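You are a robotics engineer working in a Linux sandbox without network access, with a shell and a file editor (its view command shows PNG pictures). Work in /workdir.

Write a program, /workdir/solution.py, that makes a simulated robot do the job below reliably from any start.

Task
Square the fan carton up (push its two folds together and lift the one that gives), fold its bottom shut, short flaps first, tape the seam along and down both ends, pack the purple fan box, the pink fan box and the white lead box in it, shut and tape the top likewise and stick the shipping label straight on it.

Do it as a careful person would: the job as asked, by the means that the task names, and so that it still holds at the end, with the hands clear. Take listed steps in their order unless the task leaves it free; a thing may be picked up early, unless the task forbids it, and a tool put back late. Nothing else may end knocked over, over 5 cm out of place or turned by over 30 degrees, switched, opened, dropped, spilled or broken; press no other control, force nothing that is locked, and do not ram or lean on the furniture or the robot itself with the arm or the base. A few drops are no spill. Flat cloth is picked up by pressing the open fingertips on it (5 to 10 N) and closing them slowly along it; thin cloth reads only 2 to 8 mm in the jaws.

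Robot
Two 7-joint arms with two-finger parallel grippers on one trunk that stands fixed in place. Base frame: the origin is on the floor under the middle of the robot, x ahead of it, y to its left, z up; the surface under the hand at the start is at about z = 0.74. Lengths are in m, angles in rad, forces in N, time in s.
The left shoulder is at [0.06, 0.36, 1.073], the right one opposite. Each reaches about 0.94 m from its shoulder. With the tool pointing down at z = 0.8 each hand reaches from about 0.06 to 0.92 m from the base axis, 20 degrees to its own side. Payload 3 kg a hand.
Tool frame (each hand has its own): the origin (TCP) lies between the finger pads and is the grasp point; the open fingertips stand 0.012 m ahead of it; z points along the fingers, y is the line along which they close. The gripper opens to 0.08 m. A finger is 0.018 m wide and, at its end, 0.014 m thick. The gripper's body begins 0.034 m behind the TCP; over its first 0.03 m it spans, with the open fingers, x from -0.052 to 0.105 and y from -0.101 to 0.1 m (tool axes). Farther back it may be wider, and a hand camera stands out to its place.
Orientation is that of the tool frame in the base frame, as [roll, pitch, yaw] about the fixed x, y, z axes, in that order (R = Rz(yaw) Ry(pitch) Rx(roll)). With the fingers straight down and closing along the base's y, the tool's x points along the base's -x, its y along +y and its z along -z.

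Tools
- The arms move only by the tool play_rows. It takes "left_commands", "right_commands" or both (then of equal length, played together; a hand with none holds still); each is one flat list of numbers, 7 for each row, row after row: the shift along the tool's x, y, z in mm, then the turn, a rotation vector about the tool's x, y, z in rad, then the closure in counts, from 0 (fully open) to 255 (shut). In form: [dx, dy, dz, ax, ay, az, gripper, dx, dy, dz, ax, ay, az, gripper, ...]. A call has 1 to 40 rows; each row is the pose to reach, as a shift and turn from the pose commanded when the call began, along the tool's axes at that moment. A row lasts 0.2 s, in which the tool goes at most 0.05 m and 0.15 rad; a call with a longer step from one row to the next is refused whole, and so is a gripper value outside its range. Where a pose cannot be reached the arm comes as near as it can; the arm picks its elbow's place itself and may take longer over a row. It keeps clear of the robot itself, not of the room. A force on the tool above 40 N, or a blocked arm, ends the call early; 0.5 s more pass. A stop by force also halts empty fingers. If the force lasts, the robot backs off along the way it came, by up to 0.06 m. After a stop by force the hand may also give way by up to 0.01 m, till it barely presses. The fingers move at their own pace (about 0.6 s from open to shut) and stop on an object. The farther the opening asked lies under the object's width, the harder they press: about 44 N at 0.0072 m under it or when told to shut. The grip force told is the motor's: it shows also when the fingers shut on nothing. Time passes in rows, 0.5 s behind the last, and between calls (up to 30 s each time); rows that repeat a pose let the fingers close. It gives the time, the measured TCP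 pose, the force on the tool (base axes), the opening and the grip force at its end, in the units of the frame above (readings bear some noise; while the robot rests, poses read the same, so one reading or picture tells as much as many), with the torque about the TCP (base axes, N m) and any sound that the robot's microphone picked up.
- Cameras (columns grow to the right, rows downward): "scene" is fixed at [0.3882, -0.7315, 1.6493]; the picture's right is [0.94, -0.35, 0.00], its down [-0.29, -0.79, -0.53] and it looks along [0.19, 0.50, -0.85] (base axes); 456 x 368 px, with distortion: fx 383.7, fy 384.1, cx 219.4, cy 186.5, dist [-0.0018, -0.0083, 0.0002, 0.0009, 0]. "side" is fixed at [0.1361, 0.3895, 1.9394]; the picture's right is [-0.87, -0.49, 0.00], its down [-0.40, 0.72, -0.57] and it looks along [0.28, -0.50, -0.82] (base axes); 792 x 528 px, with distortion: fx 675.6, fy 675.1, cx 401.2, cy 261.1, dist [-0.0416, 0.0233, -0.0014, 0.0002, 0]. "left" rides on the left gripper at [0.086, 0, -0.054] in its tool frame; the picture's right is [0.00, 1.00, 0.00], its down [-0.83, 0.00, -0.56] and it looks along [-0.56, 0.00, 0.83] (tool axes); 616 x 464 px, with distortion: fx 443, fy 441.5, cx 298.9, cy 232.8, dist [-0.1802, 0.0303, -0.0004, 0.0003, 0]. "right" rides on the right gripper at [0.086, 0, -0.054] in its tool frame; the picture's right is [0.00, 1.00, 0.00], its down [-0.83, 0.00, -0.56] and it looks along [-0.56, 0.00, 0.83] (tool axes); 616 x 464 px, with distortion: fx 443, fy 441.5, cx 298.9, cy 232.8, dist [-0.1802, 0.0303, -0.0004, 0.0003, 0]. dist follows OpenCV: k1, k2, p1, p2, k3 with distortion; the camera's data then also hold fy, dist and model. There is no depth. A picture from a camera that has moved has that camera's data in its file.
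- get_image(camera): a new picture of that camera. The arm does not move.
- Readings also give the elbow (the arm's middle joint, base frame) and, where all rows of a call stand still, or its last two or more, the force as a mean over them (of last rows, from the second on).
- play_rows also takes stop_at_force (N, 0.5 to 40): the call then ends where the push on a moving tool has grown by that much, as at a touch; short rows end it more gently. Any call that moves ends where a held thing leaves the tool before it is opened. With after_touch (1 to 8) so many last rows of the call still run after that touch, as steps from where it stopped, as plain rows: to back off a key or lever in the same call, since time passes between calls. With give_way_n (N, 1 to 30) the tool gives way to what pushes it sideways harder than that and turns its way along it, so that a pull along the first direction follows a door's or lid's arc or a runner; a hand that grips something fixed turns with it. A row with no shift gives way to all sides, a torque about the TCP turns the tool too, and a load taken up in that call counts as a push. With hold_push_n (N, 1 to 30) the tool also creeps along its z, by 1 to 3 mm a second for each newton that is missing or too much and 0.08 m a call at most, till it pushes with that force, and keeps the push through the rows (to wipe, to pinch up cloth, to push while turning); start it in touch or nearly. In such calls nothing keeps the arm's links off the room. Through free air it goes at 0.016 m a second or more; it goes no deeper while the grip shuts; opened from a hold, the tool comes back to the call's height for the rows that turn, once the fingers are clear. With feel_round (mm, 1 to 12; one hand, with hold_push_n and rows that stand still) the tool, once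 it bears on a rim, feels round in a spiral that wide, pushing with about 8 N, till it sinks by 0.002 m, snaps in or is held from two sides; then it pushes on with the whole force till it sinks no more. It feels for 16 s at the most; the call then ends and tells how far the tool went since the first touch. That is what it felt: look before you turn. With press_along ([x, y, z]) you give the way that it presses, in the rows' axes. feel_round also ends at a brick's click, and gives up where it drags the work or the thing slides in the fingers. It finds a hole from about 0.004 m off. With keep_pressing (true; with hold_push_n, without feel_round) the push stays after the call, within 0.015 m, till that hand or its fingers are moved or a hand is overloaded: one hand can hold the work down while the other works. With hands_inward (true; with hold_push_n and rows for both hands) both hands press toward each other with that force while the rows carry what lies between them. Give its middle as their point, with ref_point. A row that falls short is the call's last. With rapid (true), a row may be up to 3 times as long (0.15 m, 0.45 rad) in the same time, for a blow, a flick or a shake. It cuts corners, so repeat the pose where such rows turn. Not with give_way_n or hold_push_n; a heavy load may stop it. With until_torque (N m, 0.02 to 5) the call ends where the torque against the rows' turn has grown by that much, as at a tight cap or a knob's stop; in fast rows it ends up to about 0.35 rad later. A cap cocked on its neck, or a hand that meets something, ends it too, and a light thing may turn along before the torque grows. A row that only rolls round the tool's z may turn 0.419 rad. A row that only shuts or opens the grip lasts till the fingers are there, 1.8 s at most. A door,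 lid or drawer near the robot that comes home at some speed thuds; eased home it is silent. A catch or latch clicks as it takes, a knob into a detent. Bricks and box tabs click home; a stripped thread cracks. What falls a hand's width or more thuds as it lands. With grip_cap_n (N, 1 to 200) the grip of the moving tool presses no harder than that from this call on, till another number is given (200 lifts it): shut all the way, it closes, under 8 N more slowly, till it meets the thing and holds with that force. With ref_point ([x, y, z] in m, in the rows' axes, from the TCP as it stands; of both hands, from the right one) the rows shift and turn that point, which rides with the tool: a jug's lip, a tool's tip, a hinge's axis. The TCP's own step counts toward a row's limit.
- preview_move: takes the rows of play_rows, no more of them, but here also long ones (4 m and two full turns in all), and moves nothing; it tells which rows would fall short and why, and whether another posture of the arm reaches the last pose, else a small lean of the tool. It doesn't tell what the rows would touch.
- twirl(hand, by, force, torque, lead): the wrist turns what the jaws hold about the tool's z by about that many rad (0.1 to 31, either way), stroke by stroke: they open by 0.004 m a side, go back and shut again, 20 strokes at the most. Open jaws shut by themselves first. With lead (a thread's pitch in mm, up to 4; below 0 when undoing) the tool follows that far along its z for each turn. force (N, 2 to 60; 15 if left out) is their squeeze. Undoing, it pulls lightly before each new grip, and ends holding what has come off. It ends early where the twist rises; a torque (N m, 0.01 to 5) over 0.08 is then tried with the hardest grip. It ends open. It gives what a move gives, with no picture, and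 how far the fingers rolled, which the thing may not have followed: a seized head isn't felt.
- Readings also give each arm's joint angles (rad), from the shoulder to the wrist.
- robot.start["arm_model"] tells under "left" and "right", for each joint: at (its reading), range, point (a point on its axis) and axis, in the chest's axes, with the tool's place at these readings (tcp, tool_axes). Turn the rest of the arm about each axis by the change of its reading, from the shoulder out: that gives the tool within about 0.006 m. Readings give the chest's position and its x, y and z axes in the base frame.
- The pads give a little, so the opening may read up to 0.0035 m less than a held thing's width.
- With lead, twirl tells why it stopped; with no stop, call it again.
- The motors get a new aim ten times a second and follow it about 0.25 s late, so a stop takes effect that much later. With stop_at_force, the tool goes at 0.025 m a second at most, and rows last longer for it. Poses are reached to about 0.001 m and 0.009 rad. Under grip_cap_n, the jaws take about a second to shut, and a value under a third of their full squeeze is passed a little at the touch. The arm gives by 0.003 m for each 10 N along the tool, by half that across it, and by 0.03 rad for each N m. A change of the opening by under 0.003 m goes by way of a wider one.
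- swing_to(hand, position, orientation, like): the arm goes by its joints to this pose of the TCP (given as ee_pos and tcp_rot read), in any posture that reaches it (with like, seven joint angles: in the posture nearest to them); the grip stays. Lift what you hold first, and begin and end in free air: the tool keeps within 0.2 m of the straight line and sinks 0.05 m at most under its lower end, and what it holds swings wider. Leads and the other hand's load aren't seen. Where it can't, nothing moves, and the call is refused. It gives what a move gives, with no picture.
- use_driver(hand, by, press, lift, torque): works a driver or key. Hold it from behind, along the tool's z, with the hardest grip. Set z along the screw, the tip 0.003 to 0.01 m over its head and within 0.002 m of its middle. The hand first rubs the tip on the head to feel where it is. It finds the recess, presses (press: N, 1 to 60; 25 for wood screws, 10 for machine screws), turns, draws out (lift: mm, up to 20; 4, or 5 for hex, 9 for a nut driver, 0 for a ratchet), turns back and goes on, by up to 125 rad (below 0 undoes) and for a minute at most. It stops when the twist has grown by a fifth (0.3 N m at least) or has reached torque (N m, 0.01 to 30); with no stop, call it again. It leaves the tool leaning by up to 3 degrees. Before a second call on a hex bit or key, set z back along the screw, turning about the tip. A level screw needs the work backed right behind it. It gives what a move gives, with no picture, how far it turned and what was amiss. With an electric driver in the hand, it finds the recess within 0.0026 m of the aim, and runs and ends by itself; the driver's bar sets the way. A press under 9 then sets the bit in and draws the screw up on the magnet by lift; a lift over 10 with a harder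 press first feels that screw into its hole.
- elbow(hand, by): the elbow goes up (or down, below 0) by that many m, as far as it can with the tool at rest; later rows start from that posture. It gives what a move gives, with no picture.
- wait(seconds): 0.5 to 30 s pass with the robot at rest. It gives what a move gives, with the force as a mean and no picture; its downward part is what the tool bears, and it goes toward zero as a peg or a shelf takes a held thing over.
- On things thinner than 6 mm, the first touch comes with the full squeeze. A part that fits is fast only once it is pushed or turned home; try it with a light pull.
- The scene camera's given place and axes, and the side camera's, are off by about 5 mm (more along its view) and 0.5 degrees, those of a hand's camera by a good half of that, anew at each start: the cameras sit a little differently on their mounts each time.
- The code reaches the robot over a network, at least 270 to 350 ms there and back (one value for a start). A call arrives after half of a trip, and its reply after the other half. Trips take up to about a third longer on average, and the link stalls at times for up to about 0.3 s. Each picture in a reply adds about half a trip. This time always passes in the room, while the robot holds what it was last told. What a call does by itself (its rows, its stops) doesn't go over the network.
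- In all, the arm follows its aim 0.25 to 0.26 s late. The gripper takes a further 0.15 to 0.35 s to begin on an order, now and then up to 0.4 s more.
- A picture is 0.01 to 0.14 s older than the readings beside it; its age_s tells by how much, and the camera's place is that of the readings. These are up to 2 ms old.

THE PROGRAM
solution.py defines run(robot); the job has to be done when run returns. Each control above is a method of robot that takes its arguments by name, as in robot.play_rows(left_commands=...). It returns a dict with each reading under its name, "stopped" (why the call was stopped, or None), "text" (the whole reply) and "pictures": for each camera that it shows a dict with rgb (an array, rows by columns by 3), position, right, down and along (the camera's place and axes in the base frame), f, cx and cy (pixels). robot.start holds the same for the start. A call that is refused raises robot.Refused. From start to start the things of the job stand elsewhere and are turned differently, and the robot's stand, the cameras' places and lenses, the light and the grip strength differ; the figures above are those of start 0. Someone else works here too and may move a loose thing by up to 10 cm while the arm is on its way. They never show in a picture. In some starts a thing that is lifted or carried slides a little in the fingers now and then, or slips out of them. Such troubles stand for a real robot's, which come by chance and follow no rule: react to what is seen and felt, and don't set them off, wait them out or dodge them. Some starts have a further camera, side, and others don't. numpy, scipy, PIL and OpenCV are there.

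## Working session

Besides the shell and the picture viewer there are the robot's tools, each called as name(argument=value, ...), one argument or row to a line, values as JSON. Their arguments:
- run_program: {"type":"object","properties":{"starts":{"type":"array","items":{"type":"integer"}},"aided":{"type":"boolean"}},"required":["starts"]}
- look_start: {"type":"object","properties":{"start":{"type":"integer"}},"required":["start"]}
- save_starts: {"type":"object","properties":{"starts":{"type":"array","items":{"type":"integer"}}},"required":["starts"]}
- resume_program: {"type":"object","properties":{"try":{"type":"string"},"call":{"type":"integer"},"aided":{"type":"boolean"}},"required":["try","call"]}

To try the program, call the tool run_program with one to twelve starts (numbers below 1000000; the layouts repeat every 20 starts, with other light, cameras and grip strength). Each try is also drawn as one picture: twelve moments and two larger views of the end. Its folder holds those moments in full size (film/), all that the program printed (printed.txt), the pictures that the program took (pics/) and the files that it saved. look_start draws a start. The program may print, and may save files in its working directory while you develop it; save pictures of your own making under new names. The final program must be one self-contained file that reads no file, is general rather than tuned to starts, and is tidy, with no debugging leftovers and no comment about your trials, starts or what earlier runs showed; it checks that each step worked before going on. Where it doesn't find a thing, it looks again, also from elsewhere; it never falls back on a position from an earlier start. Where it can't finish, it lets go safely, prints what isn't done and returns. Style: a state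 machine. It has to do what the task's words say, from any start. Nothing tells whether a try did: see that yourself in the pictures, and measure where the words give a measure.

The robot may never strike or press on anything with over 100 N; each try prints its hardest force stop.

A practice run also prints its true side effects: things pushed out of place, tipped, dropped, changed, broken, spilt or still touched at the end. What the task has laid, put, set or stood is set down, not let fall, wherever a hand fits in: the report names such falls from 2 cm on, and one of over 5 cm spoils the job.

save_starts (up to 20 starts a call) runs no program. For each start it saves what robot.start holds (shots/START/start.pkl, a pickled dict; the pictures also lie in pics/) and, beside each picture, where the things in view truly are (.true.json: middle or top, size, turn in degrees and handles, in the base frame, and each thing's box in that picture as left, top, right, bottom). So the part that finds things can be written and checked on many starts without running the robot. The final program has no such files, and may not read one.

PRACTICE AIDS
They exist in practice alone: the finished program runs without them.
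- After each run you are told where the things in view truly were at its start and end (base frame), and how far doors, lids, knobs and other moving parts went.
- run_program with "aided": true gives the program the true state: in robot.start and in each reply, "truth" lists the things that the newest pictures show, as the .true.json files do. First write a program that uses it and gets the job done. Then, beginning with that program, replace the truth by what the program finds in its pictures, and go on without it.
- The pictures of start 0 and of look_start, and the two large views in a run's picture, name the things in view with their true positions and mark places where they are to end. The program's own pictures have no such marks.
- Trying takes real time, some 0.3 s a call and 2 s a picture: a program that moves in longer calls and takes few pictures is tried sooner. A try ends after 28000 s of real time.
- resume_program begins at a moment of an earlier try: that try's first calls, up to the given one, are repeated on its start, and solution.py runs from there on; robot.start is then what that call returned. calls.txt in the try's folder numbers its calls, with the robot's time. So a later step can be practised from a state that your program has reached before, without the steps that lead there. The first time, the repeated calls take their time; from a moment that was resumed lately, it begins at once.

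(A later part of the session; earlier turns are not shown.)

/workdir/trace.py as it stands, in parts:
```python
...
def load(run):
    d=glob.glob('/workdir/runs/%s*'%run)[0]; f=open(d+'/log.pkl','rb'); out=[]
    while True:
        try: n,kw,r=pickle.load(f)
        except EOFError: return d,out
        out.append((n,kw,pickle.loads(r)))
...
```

run_program(
  starts=[442,463,464,445,448,449],
)

```text
start 442: the program ran to its end; ended at 967 s after 421 calls; force stops 0; side effects: none; picture: runs/063_start442/film.png
truly, at the start (base frame, m): fan carton middle [0.561, -0.196, 0.742], turned -98.0 degrees; purple fan box middle [0.531, 0.086, 0.778], turned -92.0 degrees; fan carton inside top [0.517, -0.19, 0.843], turned -98.0 degrees; pink fan box middle [0.547, 0.26, 0.778], turned 10.0 degrees; white lead box middle [0.593, 0.004, 0.76], turned -83.0 degrees; shipping label middle [0.721, 0.049, 0.815], turned -94.0 degrees; fan carton back wall middle [0.533, -0.394, 0.753], turned to 178.0 degrees (shut 90.0, open 0.0); fan carton back top flap middle [0.633, -0.408, 0.753], turned to 0.0 degrees (shut 90.0, open 0.0); fan carton back bottom flap middle [0.432, -0.38, 0.753], turned to 0.0 degrees (shut 90.0, open 0.0); new impeller middle [0.573, 0.415, 0.752], turned -90.0 degrees; fan carton left wall middle [0.564, -0.176, 0.749], turned to 2.0 degrees (shut 90.0, open 0.0); fan carton front top flap middle [0.661, -0.21, 0.742], turned to 0.0 degrees (shut 90.0, open 0.0); fan carton left top flap middle [0.66, -0.19, 0.749], turned to 0.0 degrees (shut 90.0, open 0.0); red scrap tray middle [0.698, 0.375, 0.755], turned -90.0 degrees; fan carton front bottom flap middle [0.461, -0.182, 0.742], turned to 0.0 degrees (shut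 90.0, open 0.0); fan carton left bottom flap middle [0.467, -0.162, 0.749], turned to 0.0 degrees (shut 90.0, open 0.0)
truly, at the end (base frame, m): fan carton middle [0.532, -0.123, 0.792], turned 0.0 degrees; purple fan box middle [0.616, -0.223, 0.774], turned -16.0 degrees; fan carton inside top [0.532, -0.225, 0.748], turned 0.0 degrees; pink fan box middle [0.447, -0.225, 0.785], turned 0.0 degrees; white lead box middle [0.534, -0.224, 0.765], turned 1.0 degrees; shipping label middle [0.721, 0.049, 0.815], turned -94.0 degrees; fan carton back top flap middle [0.537, -0.325, 0.894], turned to 1.2 degrees (shut 90.0, open 0.0); fan carton front top flap middle [0.532, -0.122, 0.894], turned to -0.8 degrees (shut 90.0, open 0.0); fan carton left top flap middle [0.412, -0.225, 0.89], turned to 0.0 degrees (shut 90.0, open 0.0); fan carton right top flap middle [0.656, -0.225, 0.89], turned to -0.0 degrees (shut 90.0, open 0.0)
truly, parts that move: fan carton back wall turns from 90 (shut) to 0 (open) degrees: 178 at the start, 45 to 178 on the way, 91.5 at the end; fan carton back top flap turns from 90 (shut) to 0 (open) degrees: 0 at the start, -0.4 to 6.3 on the way, 1.2 at the end; fan carton back bottom flap turns from 90 (shut) to 0 (open) degrees: 0 at the start, -16.6 to 90.2 on the way, 89.9 at the end; fan carton left wall turns from 90 (shut) to 0 (open) degrees: 2 at the start, 2 to 135 on the way, 88.5 at the end; fan carton front top flap turns from 90 (shut) to 0 (open) degrees: 0 at the start, -0.8 to 1.4 on the way, -0.8 at the end; fan carton left top flap turns from 90 (shut) to 0 (open) degrees: 0 at the start, 0 to 0 on the way, 0 at the end; fan carton front bottom flap turns from 90 (shut) to 0 (open) degrees: 0 at the start, -0.4 to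 90.2 on the way, 90 at the end; fan carton left bottom flap turns from 90 (shut) to 0 (open) degrees: 0 at the start, 0 to 95.7 on the way, 89.8 at the end
#111    pivot -0.4
#182    taped True
#208    pivot -0.6
#290    taped True
#306 topple purple left [ 0.49    0.0854 90.    ] -0.001
#320   pack failed: toppled
#330    inside False
#337    found purple [ 0.4272  0.0876 89.6472] True
#369    inside True
#399    inside True
#421    inside True
#421 All done.

start 463: the program ran to its end; ended at 997 s after 432 calls; force stops 0; side effects: none; picture: runs/063_start463/film.png
truly, at the start (base frame, m): fan carton middle [0.481, -0.304, 0.742], turned -78.0 degrees; purple fan box middle [0.434, -0.041, 0.778], turned -99.0 degrees; fan carton inside top [0.438, -0.314, 0.843], turned -78.0 degrees; pink fan box middle [0.426, 0.122, 0.778], turned -111.0 degrees; white lead box middle [0.53, -0.129, 0.76], turned 94.0 degrees; shipping label middle [0.602, -0.013, 0.815], turned -91.0 degrees; fan carton left bottom flap middle [0.382, -0.306, 0.749], turned to 0.0 degrees (shut 90.0, open 0.0); fan carton front bottom flap middle [0.382, -0.326, 0.742], turned to 0.0 degrees (shut 90.0, open 0.0); fan carton left wall middle [0.477, -0.285, 0.749], turned to 2.0 degrees (shut 90.0, open 0.0); fan carton back bottom flap middle [0.425, -0.521, 0.753], turned to 0.0 degrees (shut 90.0, open 0.0); fan carton back wall middle [0.524, -0.5, 0.753], turned to 178.0 degrees (shut 90.0, open 0.0); fan carton left top flap middle [0.572, -0.264, 0.749], turned to 0.0 degrees (shut 90.0, open 0.0); fan carton front top flap middle [0.58, -0.283, 0.742], turned to 0.0 degrees (shut 90.0, open 0.0); label feeder middle [0.628, -0.014, 0.777], turned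 -91.0 degrees; fan carton back top flap middle [0.623, -0.478, 0.753], turned to 0.0 degrees (shut 90.0, open 0.0); new impeller middle [0.473, 0.315, 0.752], turned -90.0 degrees
truly, at the end (base frame, m): fan carton middle [0.462, -0.254, 0.792], turned -1.0 degrees; purple fan box middle [0.49, -0.356, 0.774], turned -31.0 degrees; fan carton inside top [0.461, -0.355, 0.748], turned -1.0 degrees; pink fan box middle [0.426, 0.122, 0.778], turned -111.0 degrees; white lead box middle [0.53, -0.129, 0.76], turned 94.0 degrees; shipping label middle [0.602, -0.013, 0.815], turned -91.0 degrees; fan carton back top flap middle [0.466, -0.456, 0.894], turned to 1.4 degrees (shut 90.0, open 0.0); new impeller middle [0.473, 0.315, 0.752], turned -90.0 degrees; fan carton right top flap middle [0.586, -0.356, 0.89], turned to -0.0 degrees (shut 90.0, open 0.0); broken impeller middle [0.393, 0.395, 0.752], turned -90.0 degrees; fan carton left top flap middle [0.341, -0.354, 0.89], turned to -1.4 degrees (shut 90.0, open 0.0); fan carton back wall middle [0.466, -0.457, 0.793], turned to 91.8 degrees (shut 90.0, open 0.0); red tape gun middle [0.512, -0.678, 0.769], turned -5.0 degrees; red scrap tray middle [0.598, 0.275, 0.755], turned -90.0 degrees; fan carton front top flap middle [0.462, -0.253, 0.894], turned to -0.3 degrees (shut 90.0, open 0.0)
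truly, parts that move: fan carton left bottom flap turns from 90 (shut) to 0 (open) degrees: 0 at the start, 0 to 95.7 on the way, 89.8 at the end; fan carton front bottom flap turns from 90 (shut) to 0 (open) degrees: 0 at the start, -0.2 to 90.2 on the way, 90 at the end; fan carton left wall turns from 90 (shut) to 0 (open) degrees: 2 at the start, 2 to 135 on the way, 88.2 at the end; fan carton back bottom flap turns from 90 (shut) to 0 (open) degrees: 0 at the start, -19.4 to 90.2 on the way, 89.8 at the end; fan carton back wall turns from 90 (shut) to 0 (open) degrees: 178 at the start, 45 to 178 on the way, 91.8 at the end; fan carton left top flap turns from 90 (shut) to 0 (open) degrees: 0 at the start, -1.4 to 0 on the way, -1.4 at the end; fan carton front top flap turns from 90 (shut) to 0 (open) degrees: 0 at the start, -0.6 to 1.8 on the way, -0.3 at the end; fan carton back top flap turns from 90 (shut) to 0 (open) degrees: 0 at the start, 0 to 8.2 on the way, 1.4 at the end
#145    pivot -0.4
#216    taped True
#247 topple purple left [ 0.42   -0.0438 90.    ] 0.011
#261   pack failed: toppled
#271    inside False
#278    found purple [ 0.3555 -0.0426 89.8481] True
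#303   pack failed: a move was cut short: out of reach
#313    inside False
#328   find_box failed: not found: purple
#351   pack failed: not found: purple
#361    inside False
#376   find_box failed: not found: purple
#399   pack failed: not found: purple
#409    inside False
#424   find_box failed: not found: purple
#432 Not done: pack the purple box; pack the pink box; pack the white box; shut and tape the top; stick the label on.

start 464: the program ran to its end; ended at 713 s after 332 calls; force stops 0; side effects: none; picture: runs/063_start464/film.png
truly, at the start (base frame, m): fan carton middle [0.448, -0.12, 0.742], turned -90.0 degrees; purple fan box middle [0.404, 0.074, 0.778], turned -90.0 degrees; fan carton inside top [0.403, -0.12, 0.843], turned -90.0 degrees; pink fan box middle [0.361, 0.295, 0.778], turned -160.0 degrees; white lead box middle [0.529, 0.243, 0.76], turned -3.0 degrees; shipping label middle [0.568, 0.11, 0.815], turned -90.0 degrees; leaflet middle [0.787, -0.24, 0.873], turned -90.0 degrees; red scrap tray middle [0.548, 0.425, 0.755], turned -90.0 degrees; new impeller middle [0.423, 0.465, 0.752], turned -90.0 degrees; label feeder middle [0.594, 0.11, 0.777], turned -90.0 degrees; fan carton left top flap middle [0.545, -0.1, 0.749], turned to 0.0 degrees (shut 90.0, open 0.0); fan carton front top flap middle [0.549, -0.12, 0.742], turned to 0.0 degrees (shut 90.0, open 0.0); fan carton back top flap middle [0.549, -0.32, 0.753], turned to 0.0 degrees (shut 90.0, open 0.0); fan carton right top flap middle [0.545, -0.34, 0.745], turned to -0.0 degrees (shut 90.0, open 0.0); fan carton left wall middle [0.448, -0.1, 0.749], turned to 2.0 degrees (shut 90.0, open 0.0); fan carton back wall middle [0.448,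 -0.32, 0.753], turned to 178.0 degrees (shut 90.0, open 0.0)
truly, at the end (base frame, m): fan carton middle [0.43, -0.053, 0.891], turned -145.0 degrees; purple fan box middle [0.405, 0.145, 0.778], turned -90.0 degrees; fan carton inside top [0.489, -0.136, 0.936], turned -145.0 degrees; pink fan box middle [0.361, 0.295, 0.778], turned -160.0 degrees; white lead box middle [0.529, 0.243, 0.76], turned -3.0 degrees; shipping label middle [0.568, 0.11, 0.815], turned -90.0 degrees; fan carton right bottom flap middle [0.43, -0.179, 0.938], turned to 89.7 degrees (shut 90.0, open 0.0); fan carton back bottom flap middle [0.515, -0.18, 0.943], turned to 89.4 degrees (shut 90.0, open 0.0); fan carton right wall middle [0.388, -0.207, 0.891], turned to 88.9 degrees (shut 90.0, open 0.0); fan carton back wall middle [0.544, -0.221, 0.891], turned to 91.1 degrees (shut 90.0, open 0.0); label feeder middle [0.594, 0.11, 0.777], turned -90.0 degrees; fan carton left bottom flap middle [0.545, -0.095, 0.938], turned to 89.8 degrees (shut 90.0, open 0.0); fan carton left wall middle [0.587, -0.067, 0.891], turned to 88.9 degrees (shut 90.0, open 0.0); fan carton front bottom flap middle [0.459, -0.094, 0.942], turned to 89.7 degrees (shut 90.0, open 0.0); red tape gun middle [0.457, -0.564, 0.769], turned 10.0 degrees; red scrap tray middle [0.548, 0.425, 0.755], turned -90.0 degrees
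truly, parts that move: fan carton left top flap turns from 90 (shut) to 0 (open) degrees: 0 at the start, 0 to 0 on the way, 0 at the end; fan carton front top flap turns from 90 (shut) to 0 (open) degrees: 0 at the start, -0.3 to 1.5 on the way, 0.5 at the end; fan carton back top flap turns from 90 (shut) to 0 (open) degrees: 0 at the start, 0 to 7.1 on the way, 2.3 at the end; fan carton right top flap turns from 90 (shut) to 0 (open) degrees: -0 at the start, -0 to -0 on the way, -0 at the end; fan carton left wall turns from 90 (shut) to 0 (open) degrees: 2 at the start, 2 to 135 on the way, 88.9 at the end; fan carton back wall turns from 90 (shut) to 0 (open) degrees: 178 at the start, 45 to 178 on the way, 91.1 at the end; fan carton right wall turns from 90 (shut) to 0 (open) degrees: 2 at the start, 2 to 135 on the way, 88.9 at the end; fan carton right bottom flap turns from 90 (shut) to 0 (open) degrees: -0 at the start, -0 to 94.6 on the way, 89.7 at the end
#109    pivot 6.1
#160   return_gun failed: a move was cut short: stopped in row 11 (right hand): the held thing left the tool; the commanded pose is now the measured one
#172    gun_attitude upright
#203    taped True
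#228    pivot -5841.2
#228   start_tape failed: the tape gun has slid in the fingers
#250    gun_attitude upright
#267    pivot -76.1
#267   start_tape failed: the tape gun has slid in the fingers
#289    gun_attitude upright
#306    pivot 8.8
#306   start_tape failed: the tape gun has slid in the fingers
#328    gun_attitude upright
#332 Not done: shut and tape the bottom; pack the purple box; pack the pink box; pack the white box; shut and tape the top; stick the label on.

start 445: the program ran to its end; ended at 842 s after 350 calls; force stops 0; side effects: none; picture: runs/063_start445/film.png
truly, at the start (base frame, m): fan carton middle [0.448, -0.17, 0.742], turned -90.0 degrees; purple fan box middle [0.385, 0.088, 0.778], turned -90.0 degrees; fan carton inside top [0.403, -0.17, 0.843], turned -90.0 degrees; pink fan box middle [0.342, 0.25, 0.778], turned -66.0 degrees; white lead box middle [0.398, 0.009, 0.76], turned -89.0 degrees; shipping label middle [0.568, 0.06, 0.815], turned -90.0 degrees; fan carton back top flap middle [0.549, -0.37, 0.753], turned to 0.0 degrees (shut 90.0, open 0.0); label feeder middle [0.594, 0.06, 0.777], turned -90.0 degrees; fan carton back wall middle [0.448, -0.37, 0.753], turned to 178.0 degrees (shut 90.0, open 0.0); red scrap tray middle [0.548, 0.375, 0.755], turned -90.0 degrees; fan carton right top flap middle [0.545, -0.39, 0.745], turned to -0.0 degrees (shut 90.0, open 0.0); fan carton right wall middle [0.448, -0.39, 0.745], turned to 2.0 degrees (shut 90.0, open 0.0); fan carton front top flap middle [0.549, -0.17, 0.742], turned to 0.0 degrees (shut 90.0, open 0.0); fan carton left top flap middle [0.545, -0.15, 0.749], turned to 0.0 degrees (shut 90.0, open 0.0); leaflet middle [0.787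, -0.29, 0.873], turned -90.0 degrees; fan carton back bottom flap middle [0.347, -0.37, 0.753], turned to 0.0 degrees (shut 90.0, open 0.0)
truly, at the end (base frame, m): fan carton middle [0.473, -0.114, 0.792], turned -1.0 degrees; purple fan box middle [0.565, -0.215, 0.785], turned 179.0 degrees; fan carton inside top [0.471, -0.216, 0.748], turned -1.0 degrees; pink fan box middle [0.406, -0.215, 0.774], turned -170.0 degrees; white lead box middle [0.472, -0.213, 0.764], turned -1.0 degrees; shipping label middle [0.568, 0.06, 0.815], turned -90.0 degrees; fan carton back top flap middle [0.471, -0.317, 0.894], turned to 1.2 degrees (shut 90.0, open 0.0); fan carton front top flap middle [0.473, -0.114, 0.894], turned to 0.1 degrees (shut 90.0, open 0.0); fan carton left top flap middle [0.351, -0.214, 0.89], turned to 1.3 degrees (shut 90.0, open 0.0); fan carton right top flap middle [0.594, -0.218, 0.89], turned to 0.0 degrees (shut 90.0, open 0.0)
truly, parts that move: fan carton back top flap turns from 90 (shut) to 0 (open) degrees: 0 at the start, -0.1 to 6.9 on the way, 1.2 at the end; fan carton back wall turns from 90 (shut) to 0 (open) degrees: 178 at the start, 45 to 178 on the way, 90.4 at the end; fan carton right top flap turns from 90 (shut) to 0 (open) degrees: -0 at the start, -0 to -0 on the way, 0 at the end; fan carton right wall turns from 90 (shut) to 0 (open) degrees: 2 at the start, 2 to 135 on the way, 89.6 at the end; fan carton front top flap turns from 90 (shut) to 0 (open) degrees: 0 at the start, 0 to 2.3 on the way, 0.1 at the end; fan carton left top flap turns from 90 (shut) to 0 (open) degrees: 0 at the start, 0 to 1.3 on the way, 1.3 at the end; fan carton back bottom flap turns from 90 (shut) to 0 (open) degrees: 0 at the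 start, -20.5 to 90.2 on the way, 89.9 at the end; fan carton right bottom flap turns from 90 (shut) to 0 (open) degrees: -0 at the start, -0 to 96.8 on the way, 89.8 at the end
#116    pivot -1.2
#191    taped True
#252    inside True
#252 topple pink right [  0.338    0.1886 270.    ] 0.014
#277   pack failed: toppled
#287    inside False
#294    found pink [  0.4026   0.1862 269.6339] True
#315   pack failed: a move was cut short: stopped in row 6 (right hand): the arm was blocked (forearm on something outside); the commanded pose is now the measured one
#316   let_go failed: a move was cut short: out of reach
#317   let_go failed: a move was cut short: out of reach
#318   let_go failed: a move was cut short: out of reach
#328    inside True
#350    inside True
#350 All done.

start 448: the program ran to its end; ended at 938 s after 384 calls; force stops 0; side effects: none; picture: runs/063_start448/film.png
truly, at the start (base frame, m): fan carton middle [0.419, -0.13, 0.742], turned -81.0 degrees; purple fan box middle [0.369, 0.127, 0.778], turned -91.0 degrees; fan carton inside top [0.375, -0.137, 0.843], turned -81.0 degrees; pink fan box middle [0.464, 0.256, 0.778], turned 61.0 degrees; white lead box middle [0.411, 0.046, 0.76], turned -81.0 degrees; shipping label middle [0.631, 0.094, 0.815], turned -115.0 degrees; leaflet middle [0.806, -0.284, 0.873], turned -90.0 degrees; fan carton back top flap middle [0.549, -0.313, 0.753], turned to 0.0 degrees (shut 90.0, open 0.0); fan carton front top flap middle [0.519, -0.115, 0.742], turned to 0.0 degrees (shut 90.0, open 0.0); fan carton left top flap middle [0.512, -0.096, 0.749], turned to 0.0 degrees (shut 90.0, open 0.0); fan carton back wall middle [0.449, -0.328, 0.753], turned to 178.0 degrees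 (shut 90.0, open 0.0); red scrap tray middle [0.548, 0.425, 0.755], turned -90.0 degrees; fan carton left wall middle [0.416, -0.111, 0.749], turned to 2.0 degrees (shut 90.0, open 0.0); label feeder middle [0.654, 0.083, 0.777], turned -115.0 degrees; new impeller middle [0.423, 0.465, 0.752], turned -90.0 degrees
truly, at the end (base frame, m): fan carton middle [0.456, -0.083, 0.792], turned -1.0 degrees; purple fan box middle [0.55, -0.188, 0.786], turned 1.0 degrees; fan carton inside top [0.455, -0.185, 0.748], turned -1.0 degrees; pink fan box middle [0.37, -0.184, 0.786], turned 1.0 degrees; white lead box middle [0.458, -0.184, 0.765], turned 1.0 degrees; shipping label middle [0.631, 0.094, 0.815], turned -115.0 degrees; fan carton back top flap middle [0.459, -0.287, 0.894], turned to -0.3 degrees (shut 90.0, open 0.0); fan carton front top flap middle [0.456, -0.082, 0.894], turned to -0.9 degrees (shut 90.0, open 0.0); fan carton left top flap middle [0.336, -0.183, 0.89], turned to 0.0 degrees (shut 90.0, open 0.0); fan carton right top flap middle [0.58, -0.186, 0.89], turned to -0.4 degrees (shut 90.0, open 0.0)
truly, parts that move: fan carton back top flap turns from 90 (shut) to 0 (open) degrees: 0 at the start, -0.3 to 6.7 on the way, -0.3 at the end; fan carton front top flap turns from 90 (shut) to 0 (open) degrees: 0 at the start, -1 to 1.6 on the way, -0.9 at the end; fan carton left top flap turns from 90 (shut) to 0 (open) degrees: 0 at the start, 0 to 0 on the way, 0 at the end; fan carton back wall turns from 90 (shut) to 0 (open) degrees: 178 at the start, 45 to 178 on the way, 91.7 at the end; fan carton left wall turns from 90 (shut) to 0 (open) degrees: 2 at the start, 2 to 135 on the way, 88.3 at the end; fan carton back bottom flap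 turns from 90 (shut) to 0 (open) degrees: 0 at the start, -18.1 to 90.2 on the way, 89.8 at the end; fan carton right wall turns from 90 (shut) to 0 (open) degrees: 2 at the start, 2 to 135 on the way, 88.3 at the end; fan carton right top flap turns from 90 (shut) to 0 (open) degrees: -0 at the start, -0.4 to -0 on the way, -0.4 at the end
#143    pivot -1.0
#215    taped True
#287    inside True
#287 topple pink right [ 0.452  0.197 90.   ] 0.014
#299   pack failed: a move was cut short: stopped in row 7 (right hand): the held thing left the tool; the commanded pose is now the measured one
#309    inside False
#316    found pink [  0.4646   0.2511 150.8016] False
#362    inside True
#384    inside True
#384 All done.

start 449: the program ran to its end; ended at 798 s after 324 calls; force stops 0; side effects: none; picture: runs/063_start449/film.png
truly, at the start (base frame, m): purple fan box middle [0.495, 0.035, 0.778], turned -87.0 degrees; fan carton inside top [0.442, -0.21, 0.843], turned -88.0 degrees; pink fan box middle [0.57, 0.172, 0.778], turned -108.0 degrees; white lead box middle [0.435, -0.042, 0.76], turned -85.0 degrees; shipping label middle [0.662, 0.004, 0.815], turned -89.0 degrees; fan carton back wall middle [0.494, -0.408, 0.753], turned to 178.0 degrees (shut 90.0, open 0.0); fan carton back top flap middle [0.595, -0.404, 0.753], turned to 0.0 degrees (shut 90.0, open 0.0); label feeder middle [0.688, 0.005, 0.777], turned -89.0 degrees; fan carton back bottom flap middle [0.393, -0.412, 0.753], turned to 0.0 degrees (shut 90.0, open 0.0); fan carton left wall middle [0.486, -0.188, 0.749], turned to 2.0 degrees (shut 90.0, open 0.0); fan carton front top flap middle [0.588, -0.205, 0.742], turned to 0.0 degrees (shut 90.0, open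 0.0); fan carton left top flap middle [0.584, -0.185, 0.749], turned to 0.0 degrees (shut 90.0, open 0.0); red scrap tray middle [0.648, 0.325, 0.755], turned -90.0 degrees; fan carton front bottom flap middle [0.386, -0.212, 0.742], turned to 0.0 degrees (shut 90.0, open 0.0); fan carton left bottom flap middle [0.389, -0.192, 0.749], turned to 0.0 degrees (shut 90.0, open 0.0); new impeller middle [0.523, 0.365, 0.752], turned -90.0 degrees
truly, at the end (base frame, m): fan carton middle [0.478, -0.169, 0.792], turned 0.0 degrees; purple fan box middle [0.571, -0.271, 0.785], turned 0.0 degrees; fan carton inside top [0.477, -0.27, 0.748], turned 0.0 degrees; pink fan box middle [0.394, -0.269, 0.785], turned -178.0 degrees; white lead box middle [0.481, -0.268, 0.765], turned 1.0 degrees; shipping label middle [0.662, 0.004, 0.815], turned -89.0 degrees; fan carton back top flap middle [0.484, -0.371, 0.894], turned to 1.1 degrees (shut 90.0, open 0.0); fan carton front top flap middle [0.478, -0.169, 0.894], turned to 0.6 degrees (shut 90.0, open 0.0); fan carton left top flap middle [0.359, -0.27, 0.89], turned to 0.0 degrees (shut 90.0, open 0.0); fan carton right top flap middle [0.603, -0.27, 0.89], turned to -0.8 degrees (shut 90.0, open 0.0)
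truly, parts that move: fan carton back wall turns from 90 (shut) to 0 (open) degrees: 178 at the start, 45 to 178 on the way, 91.9 at the end; fan carton back top flap turns from 90 (shut) to 0 (open) degrees: 0 at the start, -0.1 to 6.4 on the way, 1.1 at the end; fan carton back bottom flap turns from 90 (shut) to 0 (open) degrees: 0 at the start, -18.8 to 90.2 on the way, 89.9 at the end; fan carton left wall turns from 90 (shut) to 0 (open) degrees: 2 at the start, 2 to 135 on the way, 88.1 at the end; fan carton front top flap turns from 90 (shut) to 0 (open) degrees: 0 at the start, -0.9 to 1.6 on the way, 0.6 at the end; fan carton left top flap turns from 90 (shut) to 0 (open) degrees: 0 at the start, 0 to 0 on the way, 0 at the end; fan carton front bottom flap turns from 90 (shut) to 0 (open) degrees: 0 at the start, -0.1 to 90.2 on the way, 90 at the end; fan carton left bottom flap turns from 90 (shut) to 0 (open) degrees: 0 at the start, 0 to 95.9 on the way, 89.8 at the end
#127    pivot -0.2
#197    taped True
#243    inside True
#243 topple pink left [ 0.498   0.1121 90.    ] 0.013
#255   pack failed: a move was cut short: stopped in row 16 (left hand): the held thing left the tool; the commanded pose is now the measured one
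#265    inside False
#272    found pink [  0.5567   0.1604 147.618 ] False
#302    inside True
#324    inside True
#324 All done.
```

```bash
cd /workdir && export OMP_NUM_THREADS=1 OPENBLAS_NUM_THREADS=1 && cp bak/solution_060.py solution.py; timeout 100 python3 trace.py 063_start463 292 304 q | cut -c1-200; timeout 100 python3 trace.py 063_start445 305 318 q | cut -c1-200; python3 - <<'EOF'
from trace import load
import cv2,numpy as np
d,L=load('063_start463'); print(L[303][2]['text'][:420])
d,L=load('063_start445'); print(L[316][2]['text'][:420])
d,L=load('063_start464'); ims=[]
for i,(n,kw,r) in enumerate(L):
    if n=='get_image' and kw['where'][1][0]=='handle_widths':
        q=L[i-1][2]; print(i,q['right_grasp_force'],q['right_finger_gap'],q['right_moment']); ims.append(cv2.resize(r['pictures']['right']['rgb'][...,::-1],(360,271)))
cv2.imwrite('v/a.jpg',np.vstack([np.hstack(ims[0::2]),np.hstack(ims[1::2])]))
EOF
```

```text
293 move(**{hand: path[1] for hand, pa| R F-1,1,0 g74 q0.5,0.2,0.3,2.6,-0.1,0.4,-0.6 
295 grip(**{hand: WIDE_OPEN})| R F0,0,0 g80 q0.5,0.2,0.3,2.6,-0.1,0.4,-0.6 
296 require(not move(**stages['nudge']| R F-0,-1,-1 g80 q0.6,0.3,0.2,2.6,-0.2,0.3,-0.5 
297 move(**stages['pick'], speed=0.025| R F-1,-0,-0 g80 q0.6,0.3,0.2,2.6,-0.2,0.3,-0.5 
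298 grip(**{hand: 0}, squeeze=BOX_SQUE| R F0,0,-1 g75 q0.6,0.3,0.2,2.6,-0.2,0.3,-0.5 
299 move(**stages['carry'], speed=0.15| R F0,-0,-2 g75 q0.2,-0.4,-0.2,2.6,-0.1,0.9,-1.5 
300 require(not move(**stages['lower']| R F-0,0,-1 g75 q0.2,0.2,-0.2,2.7,0.1,0.3,-1.6 
301 touch(3, **{hand: -Z * (0.028 if B| R F-0,-0,-1 g75 q0.2,0.2,-0.1,2.7,0.1,0.2,-1.6 TOUCH
302 grip(**{hand: width + 0.01})| R F-0,-0,0 g80 q0.2,0.2,-0.1,2.7,0.1,0.2,-1.6 
303 move(**stages['shove'], speed=0.03| R F0,-0,0 g80 q0.6,0.1,-0.5,2.7,-0.3,0.3,-1.2 !!the right forearm leant on something, up to 16 N
304 grip(**{hand: min(gap(hand) + 0.01| L F0,0,0 g80 q-0.4,-0.6,-0.2,2.3,-0.1,1.4,-0.5 R F-1,-0,0 g80 q0.6,0.1,-0.5,2.7,-0.3,0.3,-1.2 
305 require(not move(**stages['nudge']| R F0,-2,0 g80 q0.7,0.8,0.3,1.7,-0.3,0.7,-0.3 
306 move(**stages['pick'], speed=0.025| R F-0,1,-0 g80 q0.7,0.8,0.3,1.7,-0.4,0.7,-0.3 
307 grip(**{hand: 0}, squeeze=BOX_SQUE| R F-1,-1,-1 g75 q0.7,0.8,0.3,1.7,-0.4,0.7,-0.3 
308 move(**stages['carry'], speed=0.15| R F0,-0,-1 g75 q0.2,-0.3,0.1,2.5,0.1,0.9,-1.2 
309 require(not move(**stages['lower']| R F0,-0,-1 g75 q0.2,0.2,0.1,2.6,-0.1,0.3,-1.1 
310 touch(3, **{hand: -Z * (0.028 if B| R F-1,0,-2 g75 q0.3,0.3,0.1,2.6,-0.1,0.3,-1.1 TOUCH
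311 grip(**{hand: width + 0.01})| R F-0,1,0 g80 q0.3,0.3,0.1,2.6,-0.1,0.3,-1.1 
312 move(**stages['shove'], speed=0.03| R F0,0,-0 g80 q0.4,0.2,-0.0,2.6,-0.4,0.5,-0.9 
313 grip(**{hand: 0})| R F0,0,-0 g0 q0.4,0.2,-0.0,2.6,-0.4,0.5,-0.9 
314 move(**stages['behind'], speed=0.0| R F1,-0,1 g0 q0.5,0.2,-0.2,2.6,-0.9,0.2,-0.4 
315 require(not touch(4, **{hand: -Z *| R F-0,0,-0 g0 q0.5,0.3,-0.3,2.6,-1.0,0.2,-0.3 !!the right forearm leant on something, up to 44 N !!hardest press of base, trunk or arm so far: 43 N !!stopped in
316 grip(**{hand: min(gap(hand) + 0.01| L F0,0,-0 g61 q-0.4,-0.6,-0.2,2.3,-0.1,1.4,-0.5 R F1,0,2 g15 q0.5,0.3,-0.2,2.6,-0.9,0.2,-0.3 !!the right forearm leant on something, up to 12 N !!hardest press 
317 grip(**{hand: min(gap(hand) + 0.01| L F0,0,0 g77 q-0.4,-0.6,-0.2,2.3,-0.1,1.4,-0.5 R F0,1,-1 g32 q0.5,0.3,-0.2,2.6,-0.9,0.2,-0.3 !!the right forearm leant on something, up to 13 N !!hardest press 
318 grip(**{hand: min(gap(hand) + 0.01| L F0,0,-0 g80 q-0.4,-0.6,-0.2,2.3,-0.1,1.4,-0.5 R F-3,0,-1 g47 q0.5,0.3,-0.2,2.6,-0.9,0.2,-0.3 !!the right forearm leant on something, up to 13 N !!hardest pres
t: 702.7
left_ee_pos: [0.3586, 0.5802, 1.1922]
left_tcp_rot: [3.14, 0.0, -3.142]
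left_force: [-0.3, -0.3, -0.1]
left_moment: [0.01, 0.0, 0.0]
left_finger_gap: 0.08
left_grasp_force: 0.1
left_joint angles: [-0.401, -0.609, -0.18, 2.332, -0.105, 1.412, -0.532]
left_elbow: [-0.0517, 0.3272, 1.3782]
right_ee_pos: [0.4656, -0.352, 0.8316]
right_tcp_rot: [-3.138, -0.171, -1.562]
right_force: [0.2, -0.2, 0.3]
right_moment: 
t: 757.5
left_ee_pos: [0.3606, 0.5798, 1.1937]
left_tcp_rot: [3.138, 0.0, -3.141]
left_force: [0.3, 0.2, -0.1]
left_mean force: [-0.11, -0.01, -0.07]
left_moment: [0.0, -0.01, 0.0]
left_finger_gap: 0.0611
left_grasp_force: 0.1
left_joint angles: [-0.398, -0.606, -0.178, 2.325, -0.105, 1.412, -0.529]
left_elbow: [-0.0504, 0.3298, 1.3823]
right_ee_pos: [0.4905, -0.2131, 0.8138]
right_tcp_rot: [-2.885, -0.168, -1.618]
r
101 22.6 0.022 [-0.03, 0.05, 0.16]
109 22.4 0.022 [-0.1, 0.09, -0.02]
181 21.8 0.0221 [-0.02, -0.23, -0.07]
220 22.0 0.0219 [0.06, 0.18, 0.0]
228 21.9 0.0219 [-0.08, 0.08, 0.0]
259 22.3 0.0219 [-0.1, 0.13, 0.02]
267 21.9 0.0219 [-0.1, 0.08, 0.02]
298 21.8 0.0222 [-0.1, -0.26, 0.12]
306 22.3 0.0222 [-0.1, 0.1, 0.0]Traceback (most recent call last):
  File "<stdin>", line 9, in <module>
    return _nx.concatenate(arrs, 0, dtype=dtype, casting=casting)
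           ~~~~~~~~~~~~~~~^^^^^^^^^^^^^^^^^^^^^^^^^^^^^^^^^^^^^^^
ValueError: all the input array dimensions except for the concatenation axis must match exactly, but along dimension 1, the array at index 0 has size 1800 and the array at index 1 has size 1440
```

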